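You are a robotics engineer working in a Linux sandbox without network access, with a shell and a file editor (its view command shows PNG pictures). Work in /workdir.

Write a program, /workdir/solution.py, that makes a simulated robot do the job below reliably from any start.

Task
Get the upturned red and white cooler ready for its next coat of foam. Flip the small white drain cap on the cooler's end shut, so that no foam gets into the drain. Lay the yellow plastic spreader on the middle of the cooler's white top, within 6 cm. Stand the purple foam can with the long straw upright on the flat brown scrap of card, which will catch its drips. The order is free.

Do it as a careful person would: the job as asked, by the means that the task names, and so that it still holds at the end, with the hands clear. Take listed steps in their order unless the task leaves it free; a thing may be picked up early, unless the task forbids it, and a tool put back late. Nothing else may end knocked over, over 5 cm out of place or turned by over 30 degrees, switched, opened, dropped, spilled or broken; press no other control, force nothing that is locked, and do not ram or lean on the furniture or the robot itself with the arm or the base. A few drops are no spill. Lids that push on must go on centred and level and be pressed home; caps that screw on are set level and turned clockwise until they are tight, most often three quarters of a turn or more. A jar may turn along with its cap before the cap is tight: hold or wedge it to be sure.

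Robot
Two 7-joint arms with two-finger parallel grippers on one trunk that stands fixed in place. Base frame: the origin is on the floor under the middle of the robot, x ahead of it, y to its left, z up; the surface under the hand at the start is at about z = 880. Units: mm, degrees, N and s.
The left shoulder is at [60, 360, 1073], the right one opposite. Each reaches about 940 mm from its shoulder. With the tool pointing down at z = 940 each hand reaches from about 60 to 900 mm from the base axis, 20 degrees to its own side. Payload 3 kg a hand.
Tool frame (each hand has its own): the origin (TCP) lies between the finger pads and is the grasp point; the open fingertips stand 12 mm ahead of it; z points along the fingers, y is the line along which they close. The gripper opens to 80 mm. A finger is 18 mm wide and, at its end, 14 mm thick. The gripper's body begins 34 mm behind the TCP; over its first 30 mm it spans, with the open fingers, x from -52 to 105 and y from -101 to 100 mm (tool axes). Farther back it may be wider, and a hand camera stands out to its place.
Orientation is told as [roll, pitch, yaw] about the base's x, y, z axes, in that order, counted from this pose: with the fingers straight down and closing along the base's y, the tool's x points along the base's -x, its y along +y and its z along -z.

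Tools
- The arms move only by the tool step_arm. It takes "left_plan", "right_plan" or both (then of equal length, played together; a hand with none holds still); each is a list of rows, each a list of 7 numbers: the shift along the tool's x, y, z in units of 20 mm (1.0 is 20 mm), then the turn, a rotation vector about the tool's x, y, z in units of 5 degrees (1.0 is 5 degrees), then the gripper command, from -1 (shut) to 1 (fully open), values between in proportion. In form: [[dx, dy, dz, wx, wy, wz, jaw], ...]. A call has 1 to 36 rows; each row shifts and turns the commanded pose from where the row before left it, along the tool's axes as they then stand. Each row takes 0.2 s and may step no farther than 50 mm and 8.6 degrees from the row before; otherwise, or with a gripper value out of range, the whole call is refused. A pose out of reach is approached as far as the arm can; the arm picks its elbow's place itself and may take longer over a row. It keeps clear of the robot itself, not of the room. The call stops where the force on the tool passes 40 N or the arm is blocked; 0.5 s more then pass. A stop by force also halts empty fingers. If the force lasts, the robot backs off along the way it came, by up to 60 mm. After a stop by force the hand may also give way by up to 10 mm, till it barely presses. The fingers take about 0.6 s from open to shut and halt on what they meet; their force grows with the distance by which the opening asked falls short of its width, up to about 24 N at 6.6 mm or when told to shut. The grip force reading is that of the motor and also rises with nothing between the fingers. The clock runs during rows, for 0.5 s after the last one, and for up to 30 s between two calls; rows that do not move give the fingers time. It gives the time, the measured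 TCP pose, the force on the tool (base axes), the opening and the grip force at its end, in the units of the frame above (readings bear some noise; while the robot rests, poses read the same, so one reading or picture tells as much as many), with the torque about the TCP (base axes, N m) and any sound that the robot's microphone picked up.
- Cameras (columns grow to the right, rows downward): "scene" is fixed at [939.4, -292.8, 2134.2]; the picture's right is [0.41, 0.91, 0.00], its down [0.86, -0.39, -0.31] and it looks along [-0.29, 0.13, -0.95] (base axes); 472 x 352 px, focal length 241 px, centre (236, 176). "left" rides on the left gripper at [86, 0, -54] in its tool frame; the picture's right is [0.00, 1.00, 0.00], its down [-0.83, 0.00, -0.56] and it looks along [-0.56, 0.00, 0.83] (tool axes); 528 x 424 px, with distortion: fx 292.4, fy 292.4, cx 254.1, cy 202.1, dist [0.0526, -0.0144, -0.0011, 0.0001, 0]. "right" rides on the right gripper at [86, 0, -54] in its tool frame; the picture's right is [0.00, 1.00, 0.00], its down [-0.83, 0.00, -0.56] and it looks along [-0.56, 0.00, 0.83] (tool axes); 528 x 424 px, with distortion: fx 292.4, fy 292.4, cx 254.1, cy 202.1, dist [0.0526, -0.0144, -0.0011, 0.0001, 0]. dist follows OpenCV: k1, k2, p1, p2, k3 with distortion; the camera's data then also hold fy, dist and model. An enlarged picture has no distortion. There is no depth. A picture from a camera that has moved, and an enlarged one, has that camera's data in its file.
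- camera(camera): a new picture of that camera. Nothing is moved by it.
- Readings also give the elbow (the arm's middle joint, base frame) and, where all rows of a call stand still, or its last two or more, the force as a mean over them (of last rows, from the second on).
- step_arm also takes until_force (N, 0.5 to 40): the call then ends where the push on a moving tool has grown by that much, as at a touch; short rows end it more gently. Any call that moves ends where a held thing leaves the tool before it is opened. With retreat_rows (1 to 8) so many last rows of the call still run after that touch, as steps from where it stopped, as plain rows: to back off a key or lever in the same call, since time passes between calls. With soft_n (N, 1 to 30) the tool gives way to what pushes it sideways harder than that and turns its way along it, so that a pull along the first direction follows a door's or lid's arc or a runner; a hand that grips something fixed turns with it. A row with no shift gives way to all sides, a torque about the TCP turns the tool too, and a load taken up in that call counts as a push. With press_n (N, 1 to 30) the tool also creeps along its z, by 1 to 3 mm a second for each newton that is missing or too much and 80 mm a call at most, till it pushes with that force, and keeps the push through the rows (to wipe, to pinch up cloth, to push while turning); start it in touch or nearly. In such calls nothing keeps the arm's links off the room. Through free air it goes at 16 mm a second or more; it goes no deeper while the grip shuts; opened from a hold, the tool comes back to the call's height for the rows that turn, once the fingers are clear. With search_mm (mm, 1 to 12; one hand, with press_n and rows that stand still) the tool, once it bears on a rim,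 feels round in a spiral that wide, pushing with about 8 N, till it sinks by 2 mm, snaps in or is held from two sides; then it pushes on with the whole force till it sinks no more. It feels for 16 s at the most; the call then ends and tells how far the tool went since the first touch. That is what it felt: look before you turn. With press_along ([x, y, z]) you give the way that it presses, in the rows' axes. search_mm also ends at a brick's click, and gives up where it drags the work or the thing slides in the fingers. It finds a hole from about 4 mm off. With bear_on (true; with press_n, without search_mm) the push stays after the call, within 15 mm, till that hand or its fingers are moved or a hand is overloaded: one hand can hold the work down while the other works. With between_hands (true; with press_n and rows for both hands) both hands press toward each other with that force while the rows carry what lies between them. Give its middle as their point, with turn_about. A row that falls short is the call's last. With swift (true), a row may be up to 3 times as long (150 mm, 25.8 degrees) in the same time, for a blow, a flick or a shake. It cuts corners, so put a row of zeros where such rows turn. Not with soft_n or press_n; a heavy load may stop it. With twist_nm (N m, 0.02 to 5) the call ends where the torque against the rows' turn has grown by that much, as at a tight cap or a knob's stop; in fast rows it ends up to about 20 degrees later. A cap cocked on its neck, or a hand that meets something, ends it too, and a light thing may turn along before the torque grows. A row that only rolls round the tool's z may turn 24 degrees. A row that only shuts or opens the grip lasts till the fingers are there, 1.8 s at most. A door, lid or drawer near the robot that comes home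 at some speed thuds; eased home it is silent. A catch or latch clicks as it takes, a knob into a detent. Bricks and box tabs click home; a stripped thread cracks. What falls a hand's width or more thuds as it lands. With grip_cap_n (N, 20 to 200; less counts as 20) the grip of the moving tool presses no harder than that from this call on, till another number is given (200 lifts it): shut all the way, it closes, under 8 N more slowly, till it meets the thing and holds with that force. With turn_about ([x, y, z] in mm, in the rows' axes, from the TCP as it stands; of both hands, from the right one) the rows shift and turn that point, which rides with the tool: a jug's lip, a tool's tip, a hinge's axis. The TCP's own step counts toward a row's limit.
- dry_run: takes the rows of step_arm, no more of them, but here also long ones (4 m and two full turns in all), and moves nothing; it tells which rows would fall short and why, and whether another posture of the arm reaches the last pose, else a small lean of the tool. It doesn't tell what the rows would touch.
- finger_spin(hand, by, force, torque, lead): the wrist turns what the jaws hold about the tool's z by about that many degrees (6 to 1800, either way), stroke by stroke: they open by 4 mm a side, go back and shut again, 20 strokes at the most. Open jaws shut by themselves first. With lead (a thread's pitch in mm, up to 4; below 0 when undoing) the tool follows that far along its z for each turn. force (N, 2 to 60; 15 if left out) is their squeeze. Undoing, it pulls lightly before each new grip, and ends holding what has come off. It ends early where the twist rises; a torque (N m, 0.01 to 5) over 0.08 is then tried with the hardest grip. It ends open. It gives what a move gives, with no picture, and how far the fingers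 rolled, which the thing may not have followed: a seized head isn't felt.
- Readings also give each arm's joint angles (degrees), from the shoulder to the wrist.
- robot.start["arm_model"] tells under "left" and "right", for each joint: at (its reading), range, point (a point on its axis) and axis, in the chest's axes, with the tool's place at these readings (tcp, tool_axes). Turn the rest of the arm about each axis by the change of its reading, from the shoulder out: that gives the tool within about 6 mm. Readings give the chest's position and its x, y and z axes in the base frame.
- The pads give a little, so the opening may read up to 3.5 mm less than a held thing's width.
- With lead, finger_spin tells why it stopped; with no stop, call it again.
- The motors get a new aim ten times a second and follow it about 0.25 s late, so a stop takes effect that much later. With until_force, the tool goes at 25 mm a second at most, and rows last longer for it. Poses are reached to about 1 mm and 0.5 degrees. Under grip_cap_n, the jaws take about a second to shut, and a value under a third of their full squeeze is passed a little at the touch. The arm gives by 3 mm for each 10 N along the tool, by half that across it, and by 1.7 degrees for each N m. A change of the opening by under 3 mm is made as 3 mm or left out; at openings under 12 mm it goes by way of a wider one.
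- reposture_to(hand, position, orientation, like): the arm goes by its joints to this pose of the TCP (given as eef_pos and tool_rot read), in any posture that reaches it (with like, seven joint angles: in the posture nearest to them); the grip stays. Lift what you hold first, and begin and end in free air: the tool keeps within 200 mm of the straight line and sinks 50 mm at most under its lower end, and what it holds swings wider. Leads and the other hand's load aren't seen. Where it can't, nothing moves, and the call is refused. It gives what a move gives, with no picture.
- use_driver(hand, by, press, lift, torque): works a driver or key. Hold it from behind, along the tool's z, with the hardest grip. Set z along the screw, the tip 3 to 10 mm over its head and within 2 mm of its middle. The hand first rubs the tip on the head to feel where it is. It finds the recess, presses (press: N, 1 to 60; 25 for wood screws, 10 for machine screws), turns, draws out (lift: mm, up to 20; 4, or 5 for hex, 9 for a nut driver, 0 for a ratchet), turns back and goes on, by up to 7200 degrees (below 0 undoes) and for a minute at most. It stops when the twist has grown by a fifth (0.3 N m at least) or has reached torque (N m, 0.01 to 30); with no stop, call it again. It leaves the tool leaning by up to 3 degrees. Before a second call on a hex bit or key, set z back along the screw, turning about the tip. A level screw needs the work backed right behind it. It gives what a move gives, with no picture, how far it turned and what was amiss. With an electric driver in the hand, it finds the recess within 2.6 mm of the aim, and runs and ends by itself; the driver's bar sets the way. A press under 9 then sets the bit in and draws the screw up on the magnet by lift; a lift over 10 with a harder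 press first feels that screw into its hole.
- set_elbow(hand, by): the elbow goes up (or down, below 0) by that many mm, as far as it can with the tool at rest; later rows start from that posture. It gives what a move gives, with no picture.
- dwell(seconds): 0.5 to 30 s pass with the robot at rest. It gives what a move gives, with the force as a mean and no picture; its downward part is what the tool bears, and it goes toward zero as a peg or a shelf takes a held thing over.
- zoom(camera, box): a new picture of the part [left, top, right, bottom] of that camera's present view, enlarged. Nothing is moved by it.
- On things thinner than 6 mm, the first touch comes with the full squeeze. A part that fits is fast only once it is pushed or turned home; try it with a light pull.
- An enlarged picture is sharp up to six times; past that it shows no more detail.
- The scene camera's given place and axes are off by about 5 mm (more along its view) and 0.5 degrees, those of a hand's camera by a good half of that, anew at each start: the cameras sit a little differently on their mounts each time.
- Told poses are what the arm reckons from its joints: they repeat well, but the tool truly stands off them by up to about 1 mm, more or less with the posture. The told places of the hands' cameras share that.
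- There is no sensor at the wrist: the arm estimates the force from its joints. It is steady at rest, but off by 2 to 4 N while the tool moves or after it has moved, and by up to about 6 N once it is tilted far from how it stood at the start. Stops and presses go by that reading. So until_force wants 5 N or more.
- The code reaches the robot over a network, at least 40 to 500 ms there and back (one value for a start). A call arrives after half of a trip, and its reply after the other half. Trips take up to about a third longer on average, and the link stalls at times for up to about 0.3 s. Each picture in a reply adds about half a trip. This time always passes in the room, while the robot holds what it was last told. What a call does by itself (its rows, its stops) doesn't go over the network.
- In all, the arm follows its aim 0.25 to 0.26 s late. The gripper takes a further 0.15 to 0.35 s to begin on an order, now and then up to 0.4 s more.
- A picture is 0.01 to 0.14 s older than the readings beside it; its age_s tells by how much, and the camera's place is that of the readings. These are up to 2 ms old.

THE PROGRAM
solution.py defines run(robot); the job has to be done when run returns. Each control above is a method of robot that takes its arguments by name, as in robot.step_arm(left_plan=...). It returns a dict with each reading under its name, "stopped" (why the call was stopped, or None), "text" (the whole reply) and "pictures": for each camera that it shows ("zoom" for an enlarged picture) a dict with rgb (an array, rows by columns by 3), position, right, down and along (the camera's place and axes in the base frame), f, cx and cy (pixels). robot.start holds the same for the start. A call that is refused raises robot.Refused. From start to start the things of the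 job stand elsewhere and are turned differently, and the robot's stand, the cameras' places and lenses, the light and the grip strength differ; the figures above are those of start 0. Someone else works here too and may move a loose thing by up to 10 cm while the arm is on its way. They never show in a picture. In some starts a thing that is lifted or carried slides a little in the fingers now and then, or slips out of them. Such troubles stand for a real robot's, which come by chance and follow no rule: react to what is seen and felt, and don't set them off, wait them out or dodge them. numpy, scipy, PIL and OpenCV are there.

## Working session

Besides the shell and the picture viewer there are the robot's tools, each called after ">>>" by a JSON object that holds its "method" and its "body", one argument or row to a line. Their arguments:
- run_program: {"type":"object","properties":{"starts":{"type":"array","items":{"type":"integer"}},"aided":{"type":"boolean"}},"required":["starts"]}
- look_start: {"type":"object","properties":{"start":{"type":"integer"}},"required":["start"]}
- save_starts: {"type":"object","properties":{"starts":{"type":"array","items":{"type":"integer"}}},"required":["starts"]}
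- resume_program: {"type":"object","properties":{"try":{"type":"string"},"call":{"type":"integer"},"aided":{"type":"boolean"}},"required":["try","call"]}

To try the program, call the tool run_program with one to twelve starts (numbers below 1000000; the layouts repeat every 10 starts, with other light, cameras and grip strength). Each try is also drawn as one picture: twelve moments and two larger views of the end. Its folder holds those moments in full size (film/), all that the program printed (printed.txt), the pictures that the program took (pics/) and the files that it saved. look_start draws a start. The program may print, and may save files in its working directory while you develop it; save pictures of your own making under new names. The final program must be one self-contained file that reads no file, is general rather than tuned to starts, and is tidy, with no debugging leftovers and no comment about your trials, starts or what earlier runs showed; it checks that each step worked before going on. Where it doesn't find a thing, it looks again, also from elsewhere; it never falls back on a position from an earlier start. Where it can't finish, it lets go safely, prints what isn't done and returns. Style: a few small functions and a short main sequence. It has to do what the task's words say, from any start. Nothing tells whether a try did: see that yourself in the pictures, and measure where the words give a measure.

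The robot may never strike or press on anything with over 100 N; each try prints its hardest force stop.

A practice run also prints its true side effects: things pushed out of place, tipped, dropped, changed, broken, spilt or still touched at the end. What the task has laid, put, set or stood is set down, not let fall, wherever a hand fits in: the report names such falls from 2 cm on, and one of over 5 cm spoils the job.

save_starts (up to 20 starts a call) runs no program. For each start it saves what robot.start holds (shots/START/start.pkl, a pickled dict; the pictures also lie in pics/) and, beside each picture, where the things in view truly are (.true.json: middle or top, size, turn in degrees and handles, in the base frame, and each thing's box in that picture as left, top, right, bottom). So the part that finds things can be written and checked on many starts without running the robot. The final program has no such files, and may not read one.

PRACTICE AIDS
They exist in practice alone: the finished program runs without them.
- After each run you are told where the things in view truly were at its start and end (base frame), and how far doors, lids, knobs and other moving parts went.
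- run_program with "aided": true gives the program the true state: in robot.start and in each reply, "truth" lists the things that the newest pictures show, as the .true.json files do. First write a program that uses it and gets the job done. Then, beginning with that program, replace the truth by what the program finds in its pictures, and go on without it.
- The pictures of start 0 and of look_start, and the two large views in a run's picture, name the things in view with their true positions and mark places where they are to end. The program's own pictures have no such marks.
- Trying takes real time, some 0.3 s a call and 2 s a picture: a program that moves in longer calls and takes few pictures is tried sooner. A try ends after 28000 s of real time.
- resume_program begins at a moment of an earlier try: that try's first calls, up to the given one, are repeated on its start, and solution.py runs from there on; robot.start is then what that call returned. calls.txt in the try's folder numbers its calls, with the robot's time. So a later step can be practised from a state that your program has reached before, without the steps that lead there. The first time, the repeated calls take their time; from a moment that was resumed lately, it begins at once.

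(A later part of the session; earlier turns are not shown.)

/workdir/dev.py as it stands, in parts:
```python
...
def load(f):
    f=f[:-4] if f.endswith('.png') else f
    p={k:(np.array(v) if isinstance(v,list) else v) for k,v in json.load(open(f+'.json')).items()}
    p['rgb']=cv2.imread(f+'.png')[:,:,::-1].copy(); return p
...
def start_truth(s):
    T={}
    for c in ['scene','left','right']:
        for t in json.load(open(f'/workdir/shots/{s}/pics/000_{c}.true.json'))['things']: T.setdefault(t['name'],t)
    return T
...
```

```bash
cd /workdir; cat src/f_room.py src/g_arm.py; cat t12.py; cat t10.py
```

```text
# ---------------------------------------------------------------- room to move

def block_gap(points, half_x, half_y, height, radius):
    """Distance from points to an upright block with rounded corners that stands on the origin."""
    x, y = np.abs(points[..., 0]) - half_x + radius, np.abs(points[..., 1]) - half_y + radius
    side = np.hypot(np.maximum(x, 0), np.maximum(y, 0)) + np.minimum(np.maximum(x, y), 0) - radius
    over = points[..., 2] - height
    return np.hypot(np.maximum(side, 0), np.maximum(over, 0)) + np.minimum(np.maximum(side, over), 0)


def ball_gap(balls, others):
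    """Least distance between two sets of balls (x, y, z, radius), for each row of the first."""
    a, b = balls[..., :3], others[..., :3]
    square = (a * a).sum(-1)[..., None] + (b * b).sum(-1)[..., None, :] - 2 * a @ np.swapaxes(b, -1, -2)
    return (np.sqrt(np.maximum(square, 0)) - balls[..., 3:] - others[..., None, :, 3]).min((-1, -2))


def placed(pose, balls):
    """Balls given in a pose's frame, in the frame that the pose is given in."""
    centres = carry(pose, balls[:, :3])
    return np.concatenate([centres, np.broadcast_to(balls[:, 3:], centres.shape[:-1] + (1,))], -1)


CAN_BODY = np.array([(0, 0, z, CAN_RADIUS) for z in np.linspace(33, 185, 7)])
CAN_HEAD = np.r_[[(-28, 0, 225, 11), (0, 0, 230, 16), (18, 0, 235, 11)], np.c_[STRAW, np.full(9, 9)]]
SPOUT_BALLS = np.array([(0, -14, 0, 14), (-2, -28, 0, 7)], float)
CAP_BALLS = np.array([(-10, 12, 0, 13), (-19, 23, 0, 8)], float)
MAST = np.array([(-167, 0, z, 70) for z in range(800, 1900, 70)], float)


class Room:
    """What is known of the things' places, as (x, y, yaw); None for what hasn't been found."""

    def __init__(self):
        self.cooler = self.can = self.card = None
        self.cap_shut = False

    def drain(self):
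        return on_table(self.cooler) @ DRAIN

    def cooler_gap(self, balls):
        local = carry(np.linalg.inv(on_table(self.cooler)), balls[..., :3])
        return np.min([(block_gap(local, *block) - balls[..., 3]).min(-1) for block in COOLER_BLOCKS], 0)

    def fixtures(self, drain=True, can=np.r_[CAN_BODY, CAN_HEAD]):
        """Balls round the mast, the drain and the given parts of the can."""
        balls = [MAST]
        if drain:
            balls.append(placed(self.drain(), SPOUT_BALLS if self.cap_shut else np.r_[SPOUT_BALLS, CAP_BALLS]))
        if self.can is not None and len(can):
            balls.append(placed(on_table(self.can), can))
        return np.concatenate(balls)


def aisle_gap(balls, x, low_y, high_y):
    """Room to the unsurveyed table beyond x and outside an aisle of y, where tall things may stand."""
    inside = np.minimum(balls[..., 1] - low_y, high_y - balls[..., 1])
    gap = np.maximum(np.maximum(x - balls[..., 0], inside), balls[..., 2] - TABLE - 300)
    return (gap - balls[..., 3]).min(-1)


# ---------------------------------------------------------------- the arms

DOWN = turn("y", 180)                                  # the tool pointing down, camera toward the robot
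CAMERA = shift(86, 0, -54) @ turn("y", -34.3)          # a hand's camera in the tool frame; it looks along z
HAND = np.array([(0, y, z, 20) for y in range(-81, 82, 27) for z in (-56, -82)]
                + [(x, y, z, 8) for x in (-12, 12) for y in (-93, 93) for z in (-44, -95)]
                + [(-34, 0, -52, 18), (-34, 0, -70, 18), (-46, 0, -40, 6), (88, 0, -58, 22), (55, 0, -80, 18),
                   (0, 70, -122, 28), (0, 0, -135, 48), (0, 0, -190, 50), (0, 0, -245, 54)], float)


def finger_balls(width):
    return np.array([(0, side * (width / 2 + y), z, r) for side in (-1, 1)
                     for y, z, r in ((7, 3, 9), (10, -12, 11), (15, -28, 12))])


def between(start, goal, step, degrees):
    """Poses along the straight ways from start to goal, the last being the goal."""
    spin, way = twist(start, goal), goal[..., :3, 3] - start[..., :3, 3]
    count = np.maximum(np.linalg.norm(way, axis=-1) / step, np.degrees(np.linalg.norm(spin, axis=-1)) / degrees)
    count = max(1, int(np.ceil(np.max(count))))
    for part in np.arange(1, count + 1) / count:
        pose = start.copy()
        pose[..., :3, :3] = Rotation.from_rotvec(spin * part).as_matrix() @ start[..., :3, :3]
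        pose[..., :3, 3] += way * part
        yield pose


class ArmModel:
    """Kinematics of one arm, for many rows of joint angles at once."""

    def __init__(self, start, side):
        model, chest = start["arm_model"][side], np.eye(4)
        chest[:3, :3], chest[:3, 3] = np.transpose(start["chest axes"]), start["chest position"]
        self.at, (self.low, self.high) = np.array(model["at"]), np.transpose(model["range"])
        self.points, self.axes = carry(chest, model["point"]), np.array(model["axis"]) @ chest[:3, :3].T
        self.axes /= np.linalg.norm(self.axes, axis=1, keepdims=True)
        self.tool = chest @ shift(*model["tcp"])
        self.tool[:3, :3] = chest[:3, :3] @ Rotation.from_matrix(np.transpose(model["tool_axes"])).as_matrix()
        self.shoulder = self.points[0]
        self.column = np.array([(*self.shoulder - (0, 0, z), 90) for z in (0, 100, 200, 300)])

    def frames(self, joints):
        """The tool's pose, and a point and the axis of each joint."""
        pose, points, axes = shift(np.zeros(len(joints))), [], []
        for point, axis, angle in zip(self.points, self.axes, np.radians(joints - self.at).T):
            points.append(pose[:, :3, :3] @ point + pose[:, :3, 3])
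            axes.append(pose[:, :3, :3] @ axis)
            cross, angle = np.cross(np.eye(3), axis), angle[:, None, None]
            pose[:, :3, :3] = pose[:, :3, :3] @ (np.eye(3) + np.sin(angle) * cross + (1 - np.cos(angle)) * cross @ cross)
            pose[:, :3, 3] = points[-1] - pose[:, :3, :3] @ point
        return pose @ self.tool, np.stack(points, 1), np.stack(axes, 1)

    def solve(self, goal, joints, rounds):
        """Joint angles that reach the goals with the least motion, and by how many mm they miss."""
        for _ in range(rounds):
            tool, points, axes = self.frames(joints)
            error = np.c_[(goal[:, :3, 3] - tool[:, :3, 3]) / 300, twist(tool, goal)]
            size = np.linalg.norm(error, axis=1, keepdims=True)
            effect = np.concatenate([np.cross(axes, tool[:, None, :3, 3] - points) / 300, axes], 2)
            pull = np.linalg.solve(np.swapaxes(effect, 1, 2) @ effect + 1e-3 * np.eye(6),
                                   (error / np.maximum(1, 2 * size))[..., None])
            joints = np.clip(joints + np.degrees(effect @ pull)[..., 0], self.low, self.high)
        return joints, 300 * size[:, 0]

    def slack(self, joints):
        """Degrees left to the nearest joint limit or to the stretched arm."""
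        return np.minimum(np.minimum(joints - self.low, self.high - joints).min(1), joints[:, 3] - 33)

    def balls(self, joints, width):
        """Balls round the upper arm (4), the forearm (8), the hand, and last the fingers (6)."""
        tool, points, axes = self.frames(joints)
        shoulder, elbow, wrist = points[:, 1], points[:, 3], points[:, 4]
        back, bulge = axes[:, 4] * np.sign(self.axes[4] @ (self.points[3] - self.points[4])), -axes[:, 5]
        links = [(shoulder + 60 * axes[:, 1], 70), (shoulder - 60 * axes[:, 1], 70),
                 (0.6 * shoulder + 0.4 * points[:, 2], 65), (0.25 * shoulder + 0.75 * points[:, 2], 65),
                 (elbow + 60 * axes[:, 3], 62), (elbow - 60 * axes[:, 3], 62), (wrist + 320 * back, 62),
                 (wrist + 230 * back, 60), (wrist + 150 * back + 75 * bulge, 40),
                 (wrist + 75 * back + 85 * bulge, 42), (wrist + 75 * bulge, 56), (wrist, 56)]
        links = np.stack([np.c_[centre, np.full(len(centre), radius)] for centre, radius in links], 1)
        return np.concatenate([links, placed(tool, np.r_[HAND, finger_balls(width)])], 1)


import sys,time
for f in ('a_head','b_geo','c_shapes','d_view','e_find','f_room','g_arm'): exec(open(f'src/{f}.py').read())
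from dev import *
np.set_printoptions(suppress=True,precision=0,linewidth=200)
def follow(m,q,room,start,goal,gap,width=80):
    q=q.copy();room=room.copy();live=np.flatnonzero(room>0)
    if not len(live): return q,room
    for pose in between(start[live],goal[live],35,9):
        ok=room[live]>0; i=live[ok]
        if not len(i): break
        n,miss=m.solve(pose[ok],q[i],3); b=m.balls(n,width)
        r=np.minimum(2*(m.slack(n)-3),gap(b,pose[ok]))
        r=np.minimum(r,ball_gap(b[:,10:],np.concatenate([np.broadcast_to(m.column,(len(b),4,4)),b[:,:3]],1))-10)
        r[(miss>3)|(np.abs(n-q[i]).max(1)>30)]=-1
        room[i]=np.minimum(room[i],r); q[i]=n
    return q,room
rng=np.random.default_rng(0)
def canplan(d,room,verbose=True):
    out={}
    for side in('left','right'):
        m=ArmModel(d,side)
        A=combos(np.arange(-120,121,15),(75,135),range(12))
        def level(xy,az): return shift(xy[...,0],xy[...,1],TABLE+150)@turn('z',az)@turn('y',90)@turn('z',180)@shift(z=-5)
        g=level(room.can[:2],A[:,0]); pre=g@shift(z=-A[:,1]); entry=shift(z=260)@pre@turn('y',-30)
        q,miss=m.solve(entry,rng.uniform(m.low,m.high,(len(A),7))*[.5,.5,.5,1,.7,1,.5],40)
        r=np.where((miss<1)&(q[:,3]<148)&(m.frames(q)[1][:,3,2]>1100),40.,-1)
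        lo,hi=min(room.can[1],room.card[1])-600,max(room.can[1],room.card[1])+330; x=min(room.can[0],room.card[0])-40
        def gap(fix,load=None):
            def f(b,pose):
                r=np.minimum(np.minimum(room.cooler_gap(b),ball_gap(b,fix)),(b[:,4:,2]-b[:,4:,3]).min(1)-TABLE-60)-5
                r=np.minimum(r,aisle_gap(b,x,lo,hi)+10)
                return r
            return f
        q0=q
        q,r=follow(m,q,r,entry,pre,gap(room.fixtures())); q,r=follow(m,q,r,pre,g,gap(room.fixtures(can=CAN_HEAD)))
        n1=(r>0).sum()
        B=combos(np.flatnonzero(r>0),np.arange(-100,101,20)); i=B[:,0].astype(int)
        if not len(i): out[side]=(0,0,-1);continue
        q,r,g,A,q0=q[i],r[i],g[i],A[i],q0[i]
        p=shift(z=3)@level(room.card[:2],A[:,0]+B[:,1]); up=shift(z=30); free=gap(room.fixtures(can=[]))
        q,r=follow(m,q,r,g,up@g,free);q,r=follow(m,q,r,up@g,up@p,free);q,r=follow(m,q,r,up@p,p,free)
        back=p@shift(z=-A[:,1]);q,r=follow(m,q,r,p,back,free);q,r=follow(m,q,r,back,shift(z=260)@back@turn('y',-30),free)
        k=np.argmax(r); out[side]=(n1,(r>0).sum(),r[k].round(),A[k,:2],B[k,1],q0[k])
    return out
if __name__=='__main__':
  for s in range(10):
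    d=pickle.load(open(f'shots/{s}/start.pkl','rb')); tr=start_truth(s); t0=time.time()
    room=Room(); room.cap_shut=True; room.cooler=np.r_[np.array(tr['steel-belted cooler']['centre'][:2])+(1,-3),16]
    N=tr['expanding foam can']; room.can=np.r_[N['centre'][:2],N['yaw']+180]; D=tr['scrap card']; room.card=np.r_[D['centre'][:2],D['yaw']]
    o=canplan(d,room)
    print(s,room.can,room.card,'can gap at card',room.cooler_gap(placed(on_table(room.card),CAN_BODY)).round(),round(time.time()-t0,1))
    for k,v in o.items(): print('    ',k,*v)
import sys,time
for f in ('a_head','b_geo','c_shapes','d_view','e_find'): exec(open(f'src/{f}.py').read())
from dev import *
np.set_printoptions(suppress=True,precision=1,linewidth=200)
w=lambda a,m=360:(a+m/2)%m-m/2
for s in range(20):
    d=pickle.load(open(f'shots/{s}/start.pkl','rb')); tr=start_truth(s); t0=time.time()
    V=[View(d['pictures']['scene'])]
    for h in('left','right'):
        T=tool(d,h); e=find_mount_error([View(d['pictures'][h])],[T]); v=View(d['pictures'][h],T[:3,:3]@e)
        for sg in(1,-1): v.hide(carry(T,combos((-12,12),(36*sg,60*sg),(-34,14))));v.hide(carry(T,combos((-12,12),(45*sg,72*sg),(-34,-3))))
        V.append(v)
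    c0,f0=find_cooler(V); c,f=find_cooler(V[1:],c0); C=np.r_[np.array(tr['steel-belted cooler']['centre'][:2])+(1,-5),16]
    for v in V: v.hide(carry(on_table(c),np.r_[COOLER_TOP[0],COOLER_RIM[0],COOLER_FOOT[0]]))
    t1=time.time()
    sp,fs=find_spreader(V,(480,-200),(250,300)); S=tr['plastic spreader']; t2=time.time()
    cd,fc=find_card(V,(480,250),(250,300)); D=tr['scrap card'];t3=time.time()
    cn,fn=find_can(V,np.array((480,250)),(300,400)); N=tr['expanding foam can']
    y,fy=find_straw(V,cn);t4=time.time()
    print(s,'cool',c0-C,c-C,f'{f0:.2f} {f:.2f}','| sp',np.r_[sp[:2]-S['centre'][:2],w(sp[2]-S['yaw'])],f'{fs:.2f}','| card',np.r_[cd[:2]-D['centre'][:2],w(cd[2]-D['yaw'],180)],f'{fc:.2f}','| can',cn-N['centre'][:2],f'{fn:.2f}',w(y-N['yaw']-180),f'{fy:.2f}',np.diff([t0,t1,t2,t3,t4]) if s==0 else '')
```

```bash
cd /workdir; cat solution.py; cat dev.py; cat summ.py; cat grid.py; ls runs
```

```text
import numpy as np, cv2, pickle
from scipy.spatial.transform import Rotation as Rot
DOWN = np.diag([-1.0, 1.0, -1.0])
CAM_AT = np.array([86.0, 0, -54])
CAM_ALONG = np.array([-0.5634, 0, 0.8262])
def unit(v):
    v=np.asarray(v,float); return v/np.linalg.norm(v)
def rot(axis, deg): return Rot.from_rotvec(unit(axis)*np.radians(deg)).as_matrix()
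class Bot:
    def __init__(s, robot):
        s.r=robot; s.last=robot.start; s.jaw={'left':1,'right':1}; s.n=0
    def pose(s,h):
        return np.array(s.last[h+'_eef_pos']), Rot.from_euler('xyz',s.last[h+'_tool_rot'],degrees=True).as_matrix()@DOWN
    def rows(s,h,p1,R1,step=40,turn=7.5):
        p,R=s.pose(h)
        w=Rot.from_matrix(R.T@R1).as_rotvec()
        n=int(max(1,np.ceil(np.linalg.norm(p1-p)/step),np.ceil(np.degrees(np.linalg.norm(w))/turn)))
        out=[]
        for i in range(n):
            Ri=R@Rot.from_rotvec(w*i/n).as_matrix()
            out.append([*(Ri.T@(p1-p)/n/20),*(np.degrees(w)/n/5),s.jaw[h]])
        return [[float(x) for x in r] for r in out]
    def go(s,h,p1,R1,step=40,turn=7.5,**kw):
        rows=s.rows(h,np.array(p1,float),R1,step,turn)
        for i in range(0,len(rows),36):
            s.last=s.r.step_arm(**{h+'_plan':rows[i:i+36]},**kw)
            if s.last['stopped']: break
        p,R=s.pose(h)
        print('go',h,np.round(p1),'err',np.round(p-p1,1),round(np.degrees(Rot.from_matrix(R.T@R1).magnitude()),1),(s.last['stopped'] or '')[:60],'F',s.last[h+'_ft_force'],'q',s.last[h+'_joint angles'],list(s.last['pictures']))
        return s.last
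    def aim(s,h,target,dist,az,el,flip=False):
        """camera at dist from target, looking along azimuth az, el below horizon"""
        a=np.array([np.cos(np.radians(az))*np.cos(np.radians(el)),np.sin(np.radians(az))*np.cos(np.radians(el)),-np.sin(np.radians(el))])
        y=np.array([-np.sin(np.radians(az)),np.cos(np.radians(az)),0])*(-1 if flip else 1)
        W=np.column_stack([np.cross(y,a),y,a]); T=np.column_stack([np.cross([0,1,0],CAM_ALONG),[0,1,0],CAM_ALONG])
        R=W@T.T
        return np.array(target)-dist*a-R@CAM_AT,R
def project(pic,P):
    d=np.atleast_2d(P)-pic['position']
    z=d@pic['along']; x=d@pic['right']/z; y=d@pic['down']/z
    if 'dist' in pic:
        k1,k2,p1,p2,k3=pic['dist']; r2=x*x+y*y; g=1+k1*r2+k2*r2*r2+k3*r2**3
        x,y=x*g+2*p1*x*y+p2*(r2+2*x*x),y*g+p1*(r2+2*y*y)+2*p2*x*y
    return np.stack([pic['cx']+pic['f']*x,pic['cy']+pic.get('fy',pic['f'])*y],-1)
def truth(rep,name):
    for t in rep['truth'] if isinstance(rep['truth'],list) else rep['truth']['things']:
        if t['name']==name: return t
import numpy as np
from scipy.spatial.transform import Rotation as Rot
class Kin:
    def __init__(s,start,h):
        m=start['arm_model'][h]; c=np.array(start['chest position'])
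        s.q0=np.array(m['at']); s.rng=np.array(m['range']); s.pt=np.array(m['point'])+c; s.ax=np.array(m['axis']); s.ax/=np.linalg.norm(s.ax,axis=1,keepdims=True)
        s.tcp=np.array(m['tcp'])+c; s.R0=np.array(m['tool_axes']).T
    def fk(s,q):
        q=np.atleast_2d(q); N=len(q); R=np.tile(np.eye(3),(N,1,1)); t=np.zeros((N,3)); P=[];A=[]
        for i in range(7):
            P.append(R@s.pt[i]+t); A.append(R@s.ax[i])
            R=R@Rot.from_rotvec(np.radians(q[:,i]-s.q0[i])[:,None]*s.ax[i]).as_matrix()
            t=P[-1]-R@s.pt[i]
        return R@s.tcp+t,R@s.R0,np.stack(P,1),np.stack(A,1)
    def ik(s,p,Rt,q,it=40):
        q=np.atleast_2d(q).astype(float).copy()
        for _ in range(it):
            t,R,P,A=s.fk(q)
            e=np.concatenate([(p-t)/300,Rot.from_matrix(Rt@R.transpose(0,2,1)).as_rotvec()],1)
            J=np.concatenate([np.cross(A,t[:,None]-P)/300,A],2)
            e2=e*np.minimum(1,0.5/(np.linalg.norm(e,axis=1,keepdims=True)+1e-9))
            d=J@np.linalg.solve(J.transpose(0,2,1)@J+1e-3*np.eye(6),e2[...,None])
            q=np.clip(q+np.degrees(d[...,0]),s.rng[:,0]+2,s.rng[:,1]-2)
        return q,np.linalg.norm(e,axis=1)*300
def level(az,tilt=0,flip=False):
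    a=np.radians(az);t=np.radians(tilt)
    z=np.array([np.cos(a)*np.cos(t),np.sin(a)*np.cos(t),-np.sin(t)]); y=np.array([np.sin(a),-np.cos(a),0])*(-1 if flip else 1)
    return np.column_stack([np.cross(y,z),y,z])
def run(robot):
    b=Bot(robot)
    np.set_printoptions(suppress=True,linewidth=200)
    piv=np.array(truth(robot.start,'drain cap')['pivot'])
    t=np.array([np.cos(np.radians(106)),np.sin(np.radians(106)),0]); n=np.array([-.9326,-.2674,.2425]); up=np.array([.233,.067,.97])
    robot.zoom(camera='right',box=[60,250,200,362]); robot.zoom(camera='right',box=[320,250,460,362])
    R=rot(t,-55)@rot([0,0,1],16)@DOWN
    edge=np.array([-9,-14,12.])
    def at(tt,nn): return piv+t*tt+n*nn-R@edge
    b.jaw['right']=-1
    b.go('right',at(40,90)+[0,0,60],R); b.go('right',at(40,60),R)
    b.go('right',at(40,14),R)
    def rep(r):
        r2=robot.camera(camera='right'); e=b.pose('right')[0]+R@edge-piv; F=np.array(r['right_ft_force'])
        print('   cap',truth(r2,'drain cap')['now'],'at',(e@t).round(1),(e@n).round(1),'F',(F@t).round(1),(F@n).round(1),(F@up).round(1),[l for l in r['text'].split('\n') if not l.startswith(('left','right','chest'))])
    for tt,nn in ((24,14),(12,17),(2,19),(-8,19),(-16,17),(-23,13),(-28,8)):
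        rep(b.go('right',at(tt,nn),R,step=1,until_force=20))
    rep(b.go('right',at(-28,-8),R,step=.5,until_force=15))
    rep(b.go('right',at(-28,70),R))
    b.last=robot.dwell(seconds=10); rep(b.last)
    b.jaw['right']=1
    p,R=b.aim('right',piv,170,16,25); b.go('right',p,R)
    u,v=project(robot.camera(camera='right')['pictures']['right'],piv)[0]; robot.zoom(camera='right',box=[int(u-70),int(v-56),int(u+70),int(v+56)])
    p,R=b.aim('right',piv,170,30,60); b.go('right',p,R)
    u,v=project(robot.camera(camera='right')['pictures']['right'],piv)[0]; robot.zoom(camera='right',box=[int(u-70),int(v-56),int(u+70),int(v+56)])
    b.go('right',[350,-300,1350],DOWN)
    p,R=b.aim('left',[0,0,1200],700,-110,20); b.go('left',[420,500,1400],rot([0,0,1],-130)@DOWN); robot.camera(camera='left')
import json,cv2,numpy as np,pickle,glob
def load(f):
    f=f[:-4] if f.endswith('.png') else f
    p={k:(np.array(v) if isinstance(v,list) else v) for k,v in json.load(open(f+'.json')).items()}
    p['rgb']=cv2.imread(f+'.png')[:,:,::-1].copy(); return p
def ray(p,uv):
    uv=np.atleast_2d(np.array(uv,float))
    xy=np.stack([(uv[:,0]-p['cx'])/p['f'],(uv[:,1]-p['cy'])/p.get('fy',p['f'])],-1)
    if 'dist' in p: xy=cv2.undistortPoints(xy[:,None],np.eye(3),np.array(p['dist'],float))[:,0]
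    d=p['along']+xy[:,:1]*p['right']+xy[:,1:]*p['down']; return d/np.linalg.norm(d,axis=1,keepdims=True)
def tri(obs):
    A=np.zeros((3,3));b=np.zeros(3)
    for p,uv in obs:
        d=ray(p,uv)[0];M=np.eye(3)-np.outer(d,d);A+=M;b+=M@p['position']
    X=np.linalg.solve(A,b)
    return X,[round(float(np.linalg.norm(np.cross(ray(p,uv)[0],X-p['position']))),1) for p,uv in obs]
def onz(p,uv,z):
    d=ray(p,uv); return p['position']+d*((z-p['position'][2])/d[:,2:])
def start_truth(s):
    T={}
    for c in ['scene','left','right']:
        for t in json.load(open(f'/workdir/shots/{s}/pics/000_{c}.true.json'))['things']: T.setdefault(t['name'],t)
    return T
def tool(d,h):
    from scipy.spatial.transform import Rotation
    T=np.eye(4);T[:3,:3]=Rotation.from_euler('xyz',d[h+'_tool_rot'],degrees=True).as_matrix();T=T@np.diag([-1.,1,-1,1]);T[:3,3]=d[h+'_eef_pos'];return T
def shown(pic):
    im=pic['rgb'][:,:,::-1].copy()
    if 'dist' in pic: im=cv2.undistort(im,np.array([[pic['f'],0,pic['cx']-.5],[0,pic.get('fy',pic['f']),pic['cy']-.5],[0,0,1]]),np.array(pic['dist'],float))
    return im
def dots(im,v,T,P,col=(0,255,0),k=1):
    u,w,d=v.pixels(T,P)
    for a,b,c in zip(u,w,d):
        if c>5 and abs(a)<3000 and abs(b)<3000: cv2.circle(im,(int((a+.5)*k),int((b+.5)*k)),1,col,-1)
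import json,pickle,sys,glob,os
import numpy as np
starts=[int(a) for a in sys.argv[1:]]
for s in starts:
    d=pickle.load(open(f'shots/{s}/start.pkl','rb'))
    T={}
    for c in ['scene','left','right']:
        for t in json.load(open(f'shots/{s}/pics/000_{c}.true.json'))['things']:
            T.setdefault(t['name'],t).setdefault('seen',[]).append(c[0] if 'box' in t else '-')
    print('==',s,'L',d['left_eef_pos'],d['left_tool_rot'],'R',d['right_eef_pos'],d['right_tool_rot'],'chest',d['chest position'],'scene',d['pictures']['scene']['position'],d['pictures']['scene']['f'],d['pictures']['left']['f'])
    for n,t in T.items():
        print('   ',n,{k:v for k,v in t.items() if k not in('name','box','moves','shut_open')})
import sys,cv2,numpy as np,os
out=sys.argv[1]; n=int(sys.argv[2]); fs=sys.argv[3:]
W=int(os.environ.get('W',528)); H=int(W*424/528)
ims=[]
for f in fs:
    im=cv2.imread(f); s=min(W/im.shape[1],H/im.shape[0]); im=cv2.resize(im,None,fx=s,fy=s,interpolation=cv2.INTER_AREA if s<1 else cv2.INTER_CUBIC)
    c=np.zeros((H,W,3),np.uint8); c[:im.shape[0],:im.shape[1]]=im[:H,:W]
    lab='/'.join(p for p in f.split('/') if p not in('runs','pics','film','view'))[-28:-4]
    cv2.putText(c,lab,(3,14),0,0.45,(0,255,255),1); ims.append(c)
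while len(ims)%n: ims.append(np.zeros_like(ims[0]))
cv2.imwrite(out,np.vstack([np.hstack(ims[i:i+n]) for i in range(0,len(ims),n)]))
002_start2
003_start0
004_start0
005_start0
```

View /workdir/start0/pics/000_scene.png

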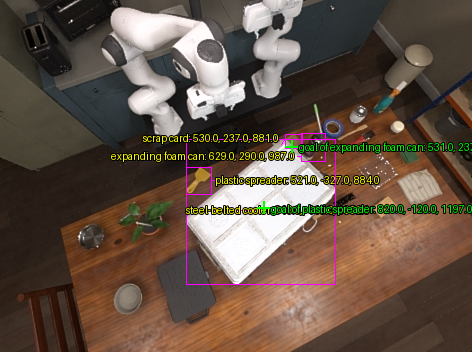

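```bash
cd /workdir; cat > lay.py <<'EOF'
from dev import *
for s in range(10):
    tr=start_truth(s); d=pickle.load(open(f'shots/{s}/start.pkl','rb'))
    f=lambda n:(np.round(tr[n]['centre'][:2]).astype(int).tolist(),round(tr[n]['yaw']))
    print(s,'cool',f('steel-belted cooler'),'spr',f('plastic spreader'),'can',f('expanding foam can'),'card',f('scrap card'),'L',np.round(d['left_eef_pos']),'R',np.round(d['right_eef_pos']),'scene',np.round(d['pictures']['scene']['position']))
print(start_truth(0).keys())
for k,v in start_truth(0).items(): print(k,v)
d=pickle.load(open(f'shots/0/start.pkl','rb'));print(d['arm_model']['right'])
EOF
python lay.py; W=472 python grid.py view/scenes.png 4 shots/{0,1,2,3,4,5,6,7,8,9}/pics/000_scene.png
```

```text
0 cool ([819, -115], 106) spr ([521, -327], 120) can ([629, 290], 8) card ([530, 237], -81) L [ 310.  129. 1477.] R [ 464. -144. 1354.] scene [ 939. -293. 2134.]
1 cool ([719, -115], 106) spr ([431, -86], 96) can ([415, 300], -91) card ([516, 319], 89) L [ 360.  197. 1455.] R [ 461. -148. 1396.] scene [ 863. -164. 2163.]
2 cool ([869, -164], 106) spr ([610, -262], 158) can ([576, 295], 160) card ([609, 161], -81) L [ 304.  144. 1467.] R [ 320. -102. 1443.] scene [ 664.  306. 2146.]
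3 cool ([769, 35], 106) spr ([474, -145], -46) can ([451, 404], 73) card ([491, 221], -67) L [ 350.  335. 1473.] R [ 331.  -60. 1434.] scene [ 623.  -13. 2178.]
4 cool ([769, -165], 106) spr ([481, -207], -92) can ([523, 316], -34) card ([544, 155], 172) L [ 310.  128. 1470.] R [ 468. -128. 1381.] scene [ 761.  140. 2193.]
5 cool ([619, -115], 106) spr ([342, -131], -53) can ([384, 352], 157) card ([383, 233], 150) L [ 403.  270. 1442.] R [ 396. -107. 1410.] scene [ 589.   -7. 2208.]
6 cool ([669, -65], 106) spr ([378, -237], -37) can ([388, 377], -113) card ([384, 217], 110) L [ 408.  263. 1437.] R [ 407.  -51. 1354.] scene [ 915.   38. 2132.]
7 cool ([719, -14], 106) spr ([421, -152], 68) can ([447, 487], 174) card ([413, 277], -1) L [ 482.  357. 1402.] R [ 478.  -81. 1354.] scene [ 815. -215. 2155.]
8 cool ([769, -165], 106) spr ([483, -311], 173) can ([456, 194], -174) card ([538, 295], -175) L [ 514.  256. 1387.] R [ 368. -182. 1441.] scene [ 908. -189. 2171.]
9 cool ([719, -14], 106) spr ([409, -159], -107) can ([492, 463], 145) card ([434, 318], -40) L [ 419.  302. 1414.] R [ 411.   -7. 1354.] scene [ 809.  407. 2144.]
dict_keys(['drain cap', 'plastic spreader', 'steel-belted cooler', 'expanding foam can', 'scrap card', 'straw tip'])
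drain cap {'name': 'drain cap', 'centre': [562.0, 84.0, 1132.0], 'handles': [[549.0, 91.0, 1134.0]], 'moves': 'turns', 'axis': [-0.23, -0.07, -0.97], 'pivot': [573.0, 77.0, 1130.0], 'now': 132.0, 'shut_open': [0.0, 140.0]}
plastic spreader {'name': 'plastic spreader', 'centre': [521.0, -327.0, 884.0], 'size': [153.0, 78.0, 8.0], 'yaw': 120.0, 'tilt': 0, 'foot_top_z': [880.0, 888.0], 'box': [186, 167, 211, 194]}
steel-belted cooler {'name': 'steel-belted cooler', 'centre': [819.0, -115.0, 1052.0], 'size': [611.0, 363.0, 284.0], 'yaw': 106.0, 'tilt': 180, 'foot_top_z': [911.0, 1194.0], 'box': [186, 139, 335, 284]}
expanding foam can {'name': 'expanding foam can', 'centre': [629.0, 290.0, 987.0], 'size': [66.0, 66.0, 214.0], 'yaw': 8.0, 'tilt': 0, 'foot_top_z': [880.0, 1093.0], 'box': [301, 133, 325, 161]}
scrap card {'name': 'scrap card', 'centre': [530.0, 237.0, 881.0], 'size': [120.0, 80.0, 3.0], 'yaw': -81.0, 'tilt': 0, 'foot_top_z': [880.0, 883.0], 'box': [285, 134, 302, 148]}
straw tip {'name': 'straw tip', 'centre': [539.0, 278.0, 1218.0], 'handles': [[540.0, 278.0, 1217.0]], 'moves': 'slides', 'axis': [-0.69, -0.09, 0.72], 'now': 0.0, 'shut_open': [0.0, 8.0]}
{'at': [14.7, -12.87, 10.96, 90.38, 2.5, 102.16, 26.03], 'range': [[-164.0, 164.0], [-99.0, 99.0], [-164.0, 164.0], [6.0, 174.0], [-164.0, 164.0], [-33.0, 179.0], [-209.0, 119.0]], 'point': [[60.0, -360.0, 0.0], [60.0, -360.0, 0.0], [-8.1, -377.9, 308.1], [64.3, -342.6, 326.1], [384.5, -183.0, 488.1], [384.5, -183.0, 488.1], [463.8, -144.4, 381.3]], 'axis': [[0.0, 0.0, 1.0], [-0.2538, 0.9673, 0.0], [-0.2154, -0.0565, 0.9749], [-0.4285, 0.9025, -0.0424], [0.8789, 0.4272, 0.2122], [-0.4373, 0.8993, 0.0003], [0.0014, 0.001, -1.0]], 'slides': [False, False, False, False, False, False, False], 'tcp': [463.9, -144.3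, 281.3], 'tool_axes': [[-1.0, 0.0018, -0.0014], [0.0018, 1.0, 0.001], [0.0014, 0.001, -1.0]]}
```

View /workdir/view/scenes.png

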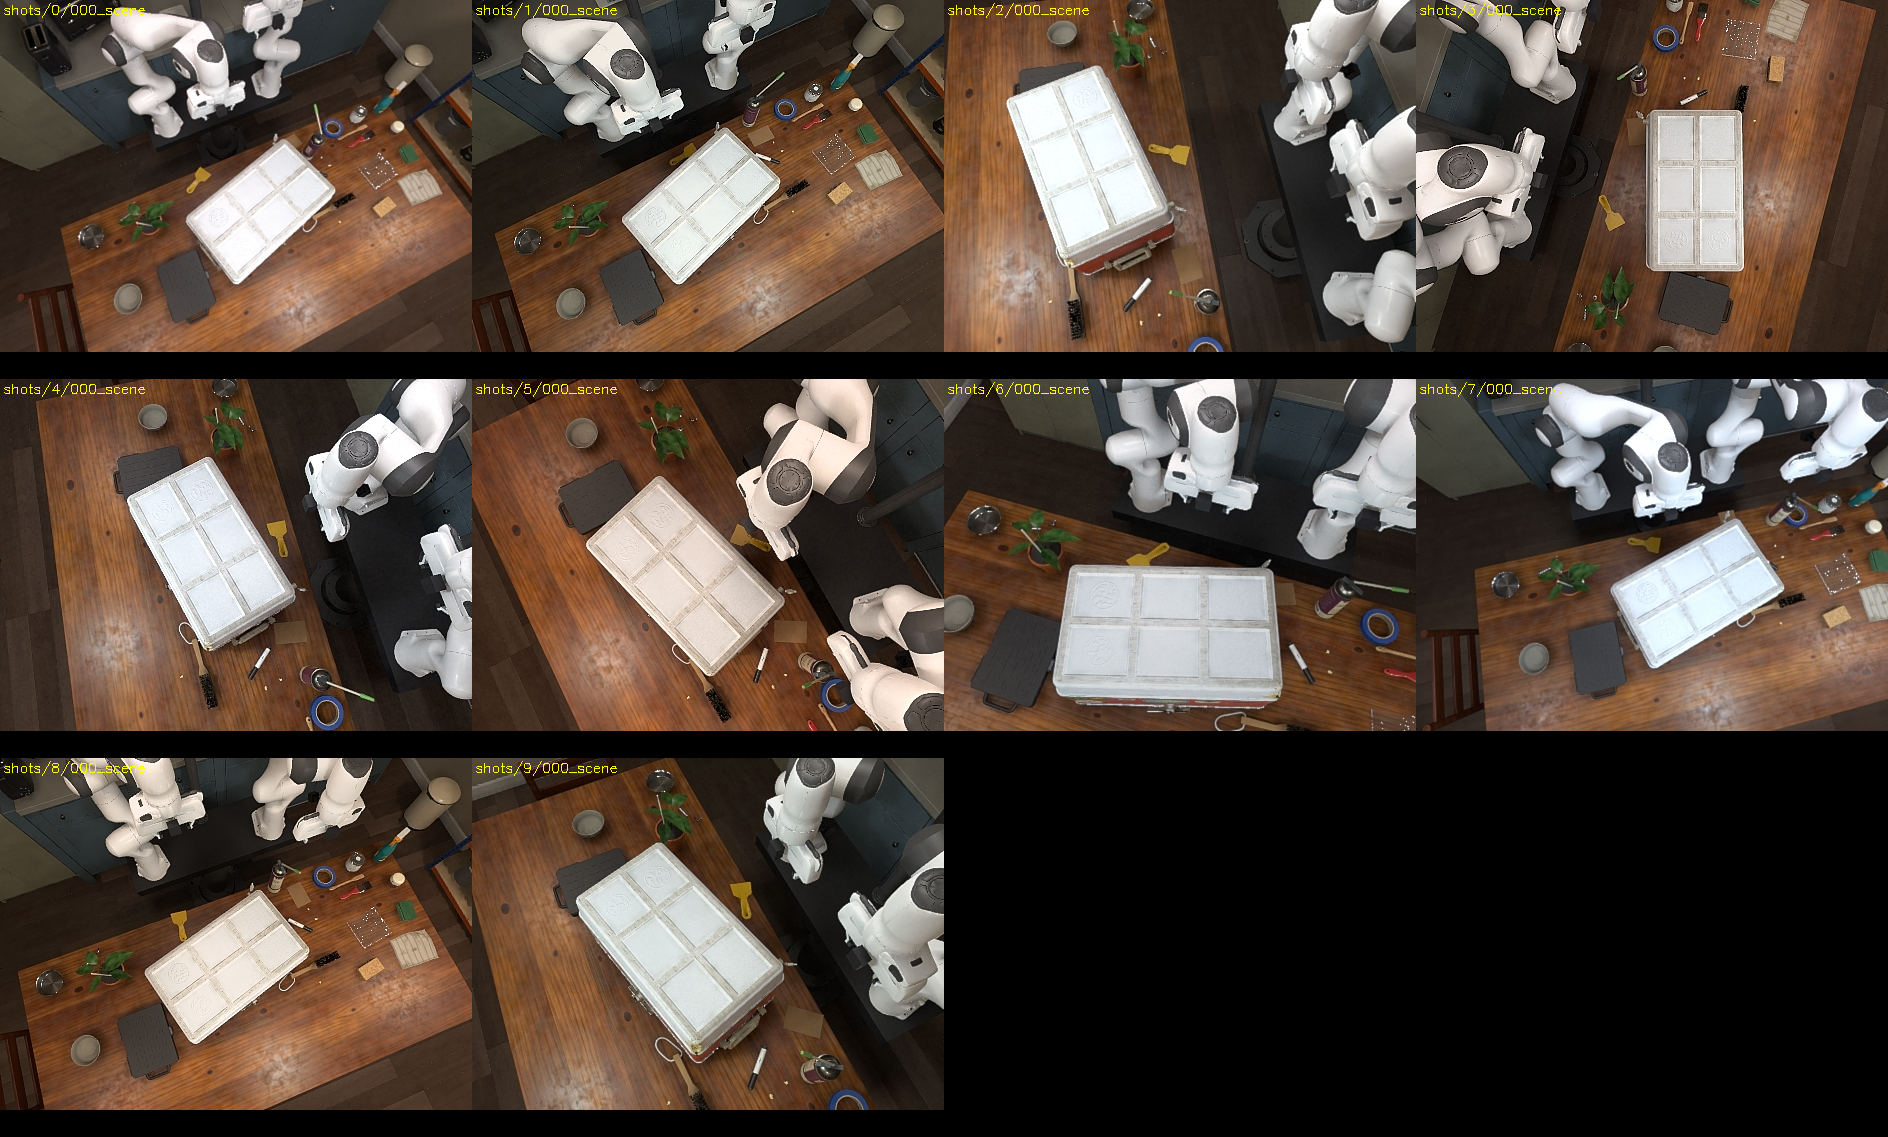

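```bash
cd /workdir; ls runs/*/pics | grep -v json | tr '\n' ' '; for f in runs/00*/pics/*zoom*.json; do python - "$f" <<'EOF'
import json,sys
j=json.load(open(sys.argv[1])); print(sys.argv[1],j['position'],j['along'],round(j['f']))
EOF
done
```

```text
runs/002_start2/pics: 000_left.png 000_right.png 000_scene.png 004_right.png 005_zoom.png 007_right.png 008_zoom.png 010_right.png 012_zoom.png 016_right.png 017_zoom.png 020_left.png 021_zoom.png 024_left.png 025_zoom.png  runs/003_start0/pics: 000_left.png 000_right.png 000_scene.png 002_left.png 005_right.png 007_left.png 009_right.png 013_right.png 016_right.png  runs/004_start0/pics: 000_left.png 000_right.png 000_scene.png 003_right.png 007_right.png 009_right.png 011_right.png 013_right.png 016_right.png 018_right.png 019_zoom.png 023_left.png 026_left.png  runs/005_start0/pics: 000_left.png 000_right.png 000_scene.png 001_zoom.png 002_zoom.png 008_right.png 010_right.png 013_right.png 015_right.png 018_right.png 020_right.png 022_right.png 025_right.png 027_right.png 030_right.png 032_right.png 033_zoom.png 035_right.png 036_zoom.png 040_left.png runs/002_start2/pics/005_zoom.json [524.2, -30.1, 1293.9] [0.4984, 0.2889, -0.8174] 1245
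runs/002_start2/pics/008_zoom.json [458.4, -19.8, 1211.0] [0.8694, 0.2472, -0.4279] 1245
runs/002_start2/pics/012_zoom.json [537.1, -122.0, 1210.9] [0.4497, 0.7858, -0.4246] 1245
runs/002_start2/pics/017_zoom.json [521.6, -261.4, 1127.9] [0.3344, -0.0018, -0.9424] 625
runs/002_start2/pics/021_zoom.json [456.1, 72.2, 1428.3] [0.3165, -0.0277, -0.9482] 1250
runs/002_start2/pics/025_zoom.json [523.5, 109.9, 1283.4] [0.4921, -0.4096, -0.7681] 1245
runs/004_start0/pics/019_zoom.json [401.3, 14.2, 1132.0] [0.9363, 0.2569, -0.2394] 1107
runs/005_start0/pics/001_zoom.json [377.2, -144.1, 1408.2] [0.5639, 0.0014, -0.8259] 1122
runs/005_start0/pics/002_zoom.json [377.2, -144.1, 1408.2] [0.5638, 0.0013, -0.826] 1123
runs/005_start0/pics/033_zoom.json [423.5, 33.6, 1200.9] [0.871, 0.2554, -0.4197] 1106
runs/005_start0/pics/036_zoom.json [499.5, 34.1, 1276.9] [0.4315, 0.2538, -0.8657] 1106
```

```bash
cd /workdir; python grid.py view/g.png 3 runs/002_start2/pics/{005,008,012,021,025}_zoom.png runs/004_start0/pics/019_zoom.png runs/005_start0/pics/{033,036}_zoom.png runs/005_start0/pics/022_right.png
```

```text
(no output)
```

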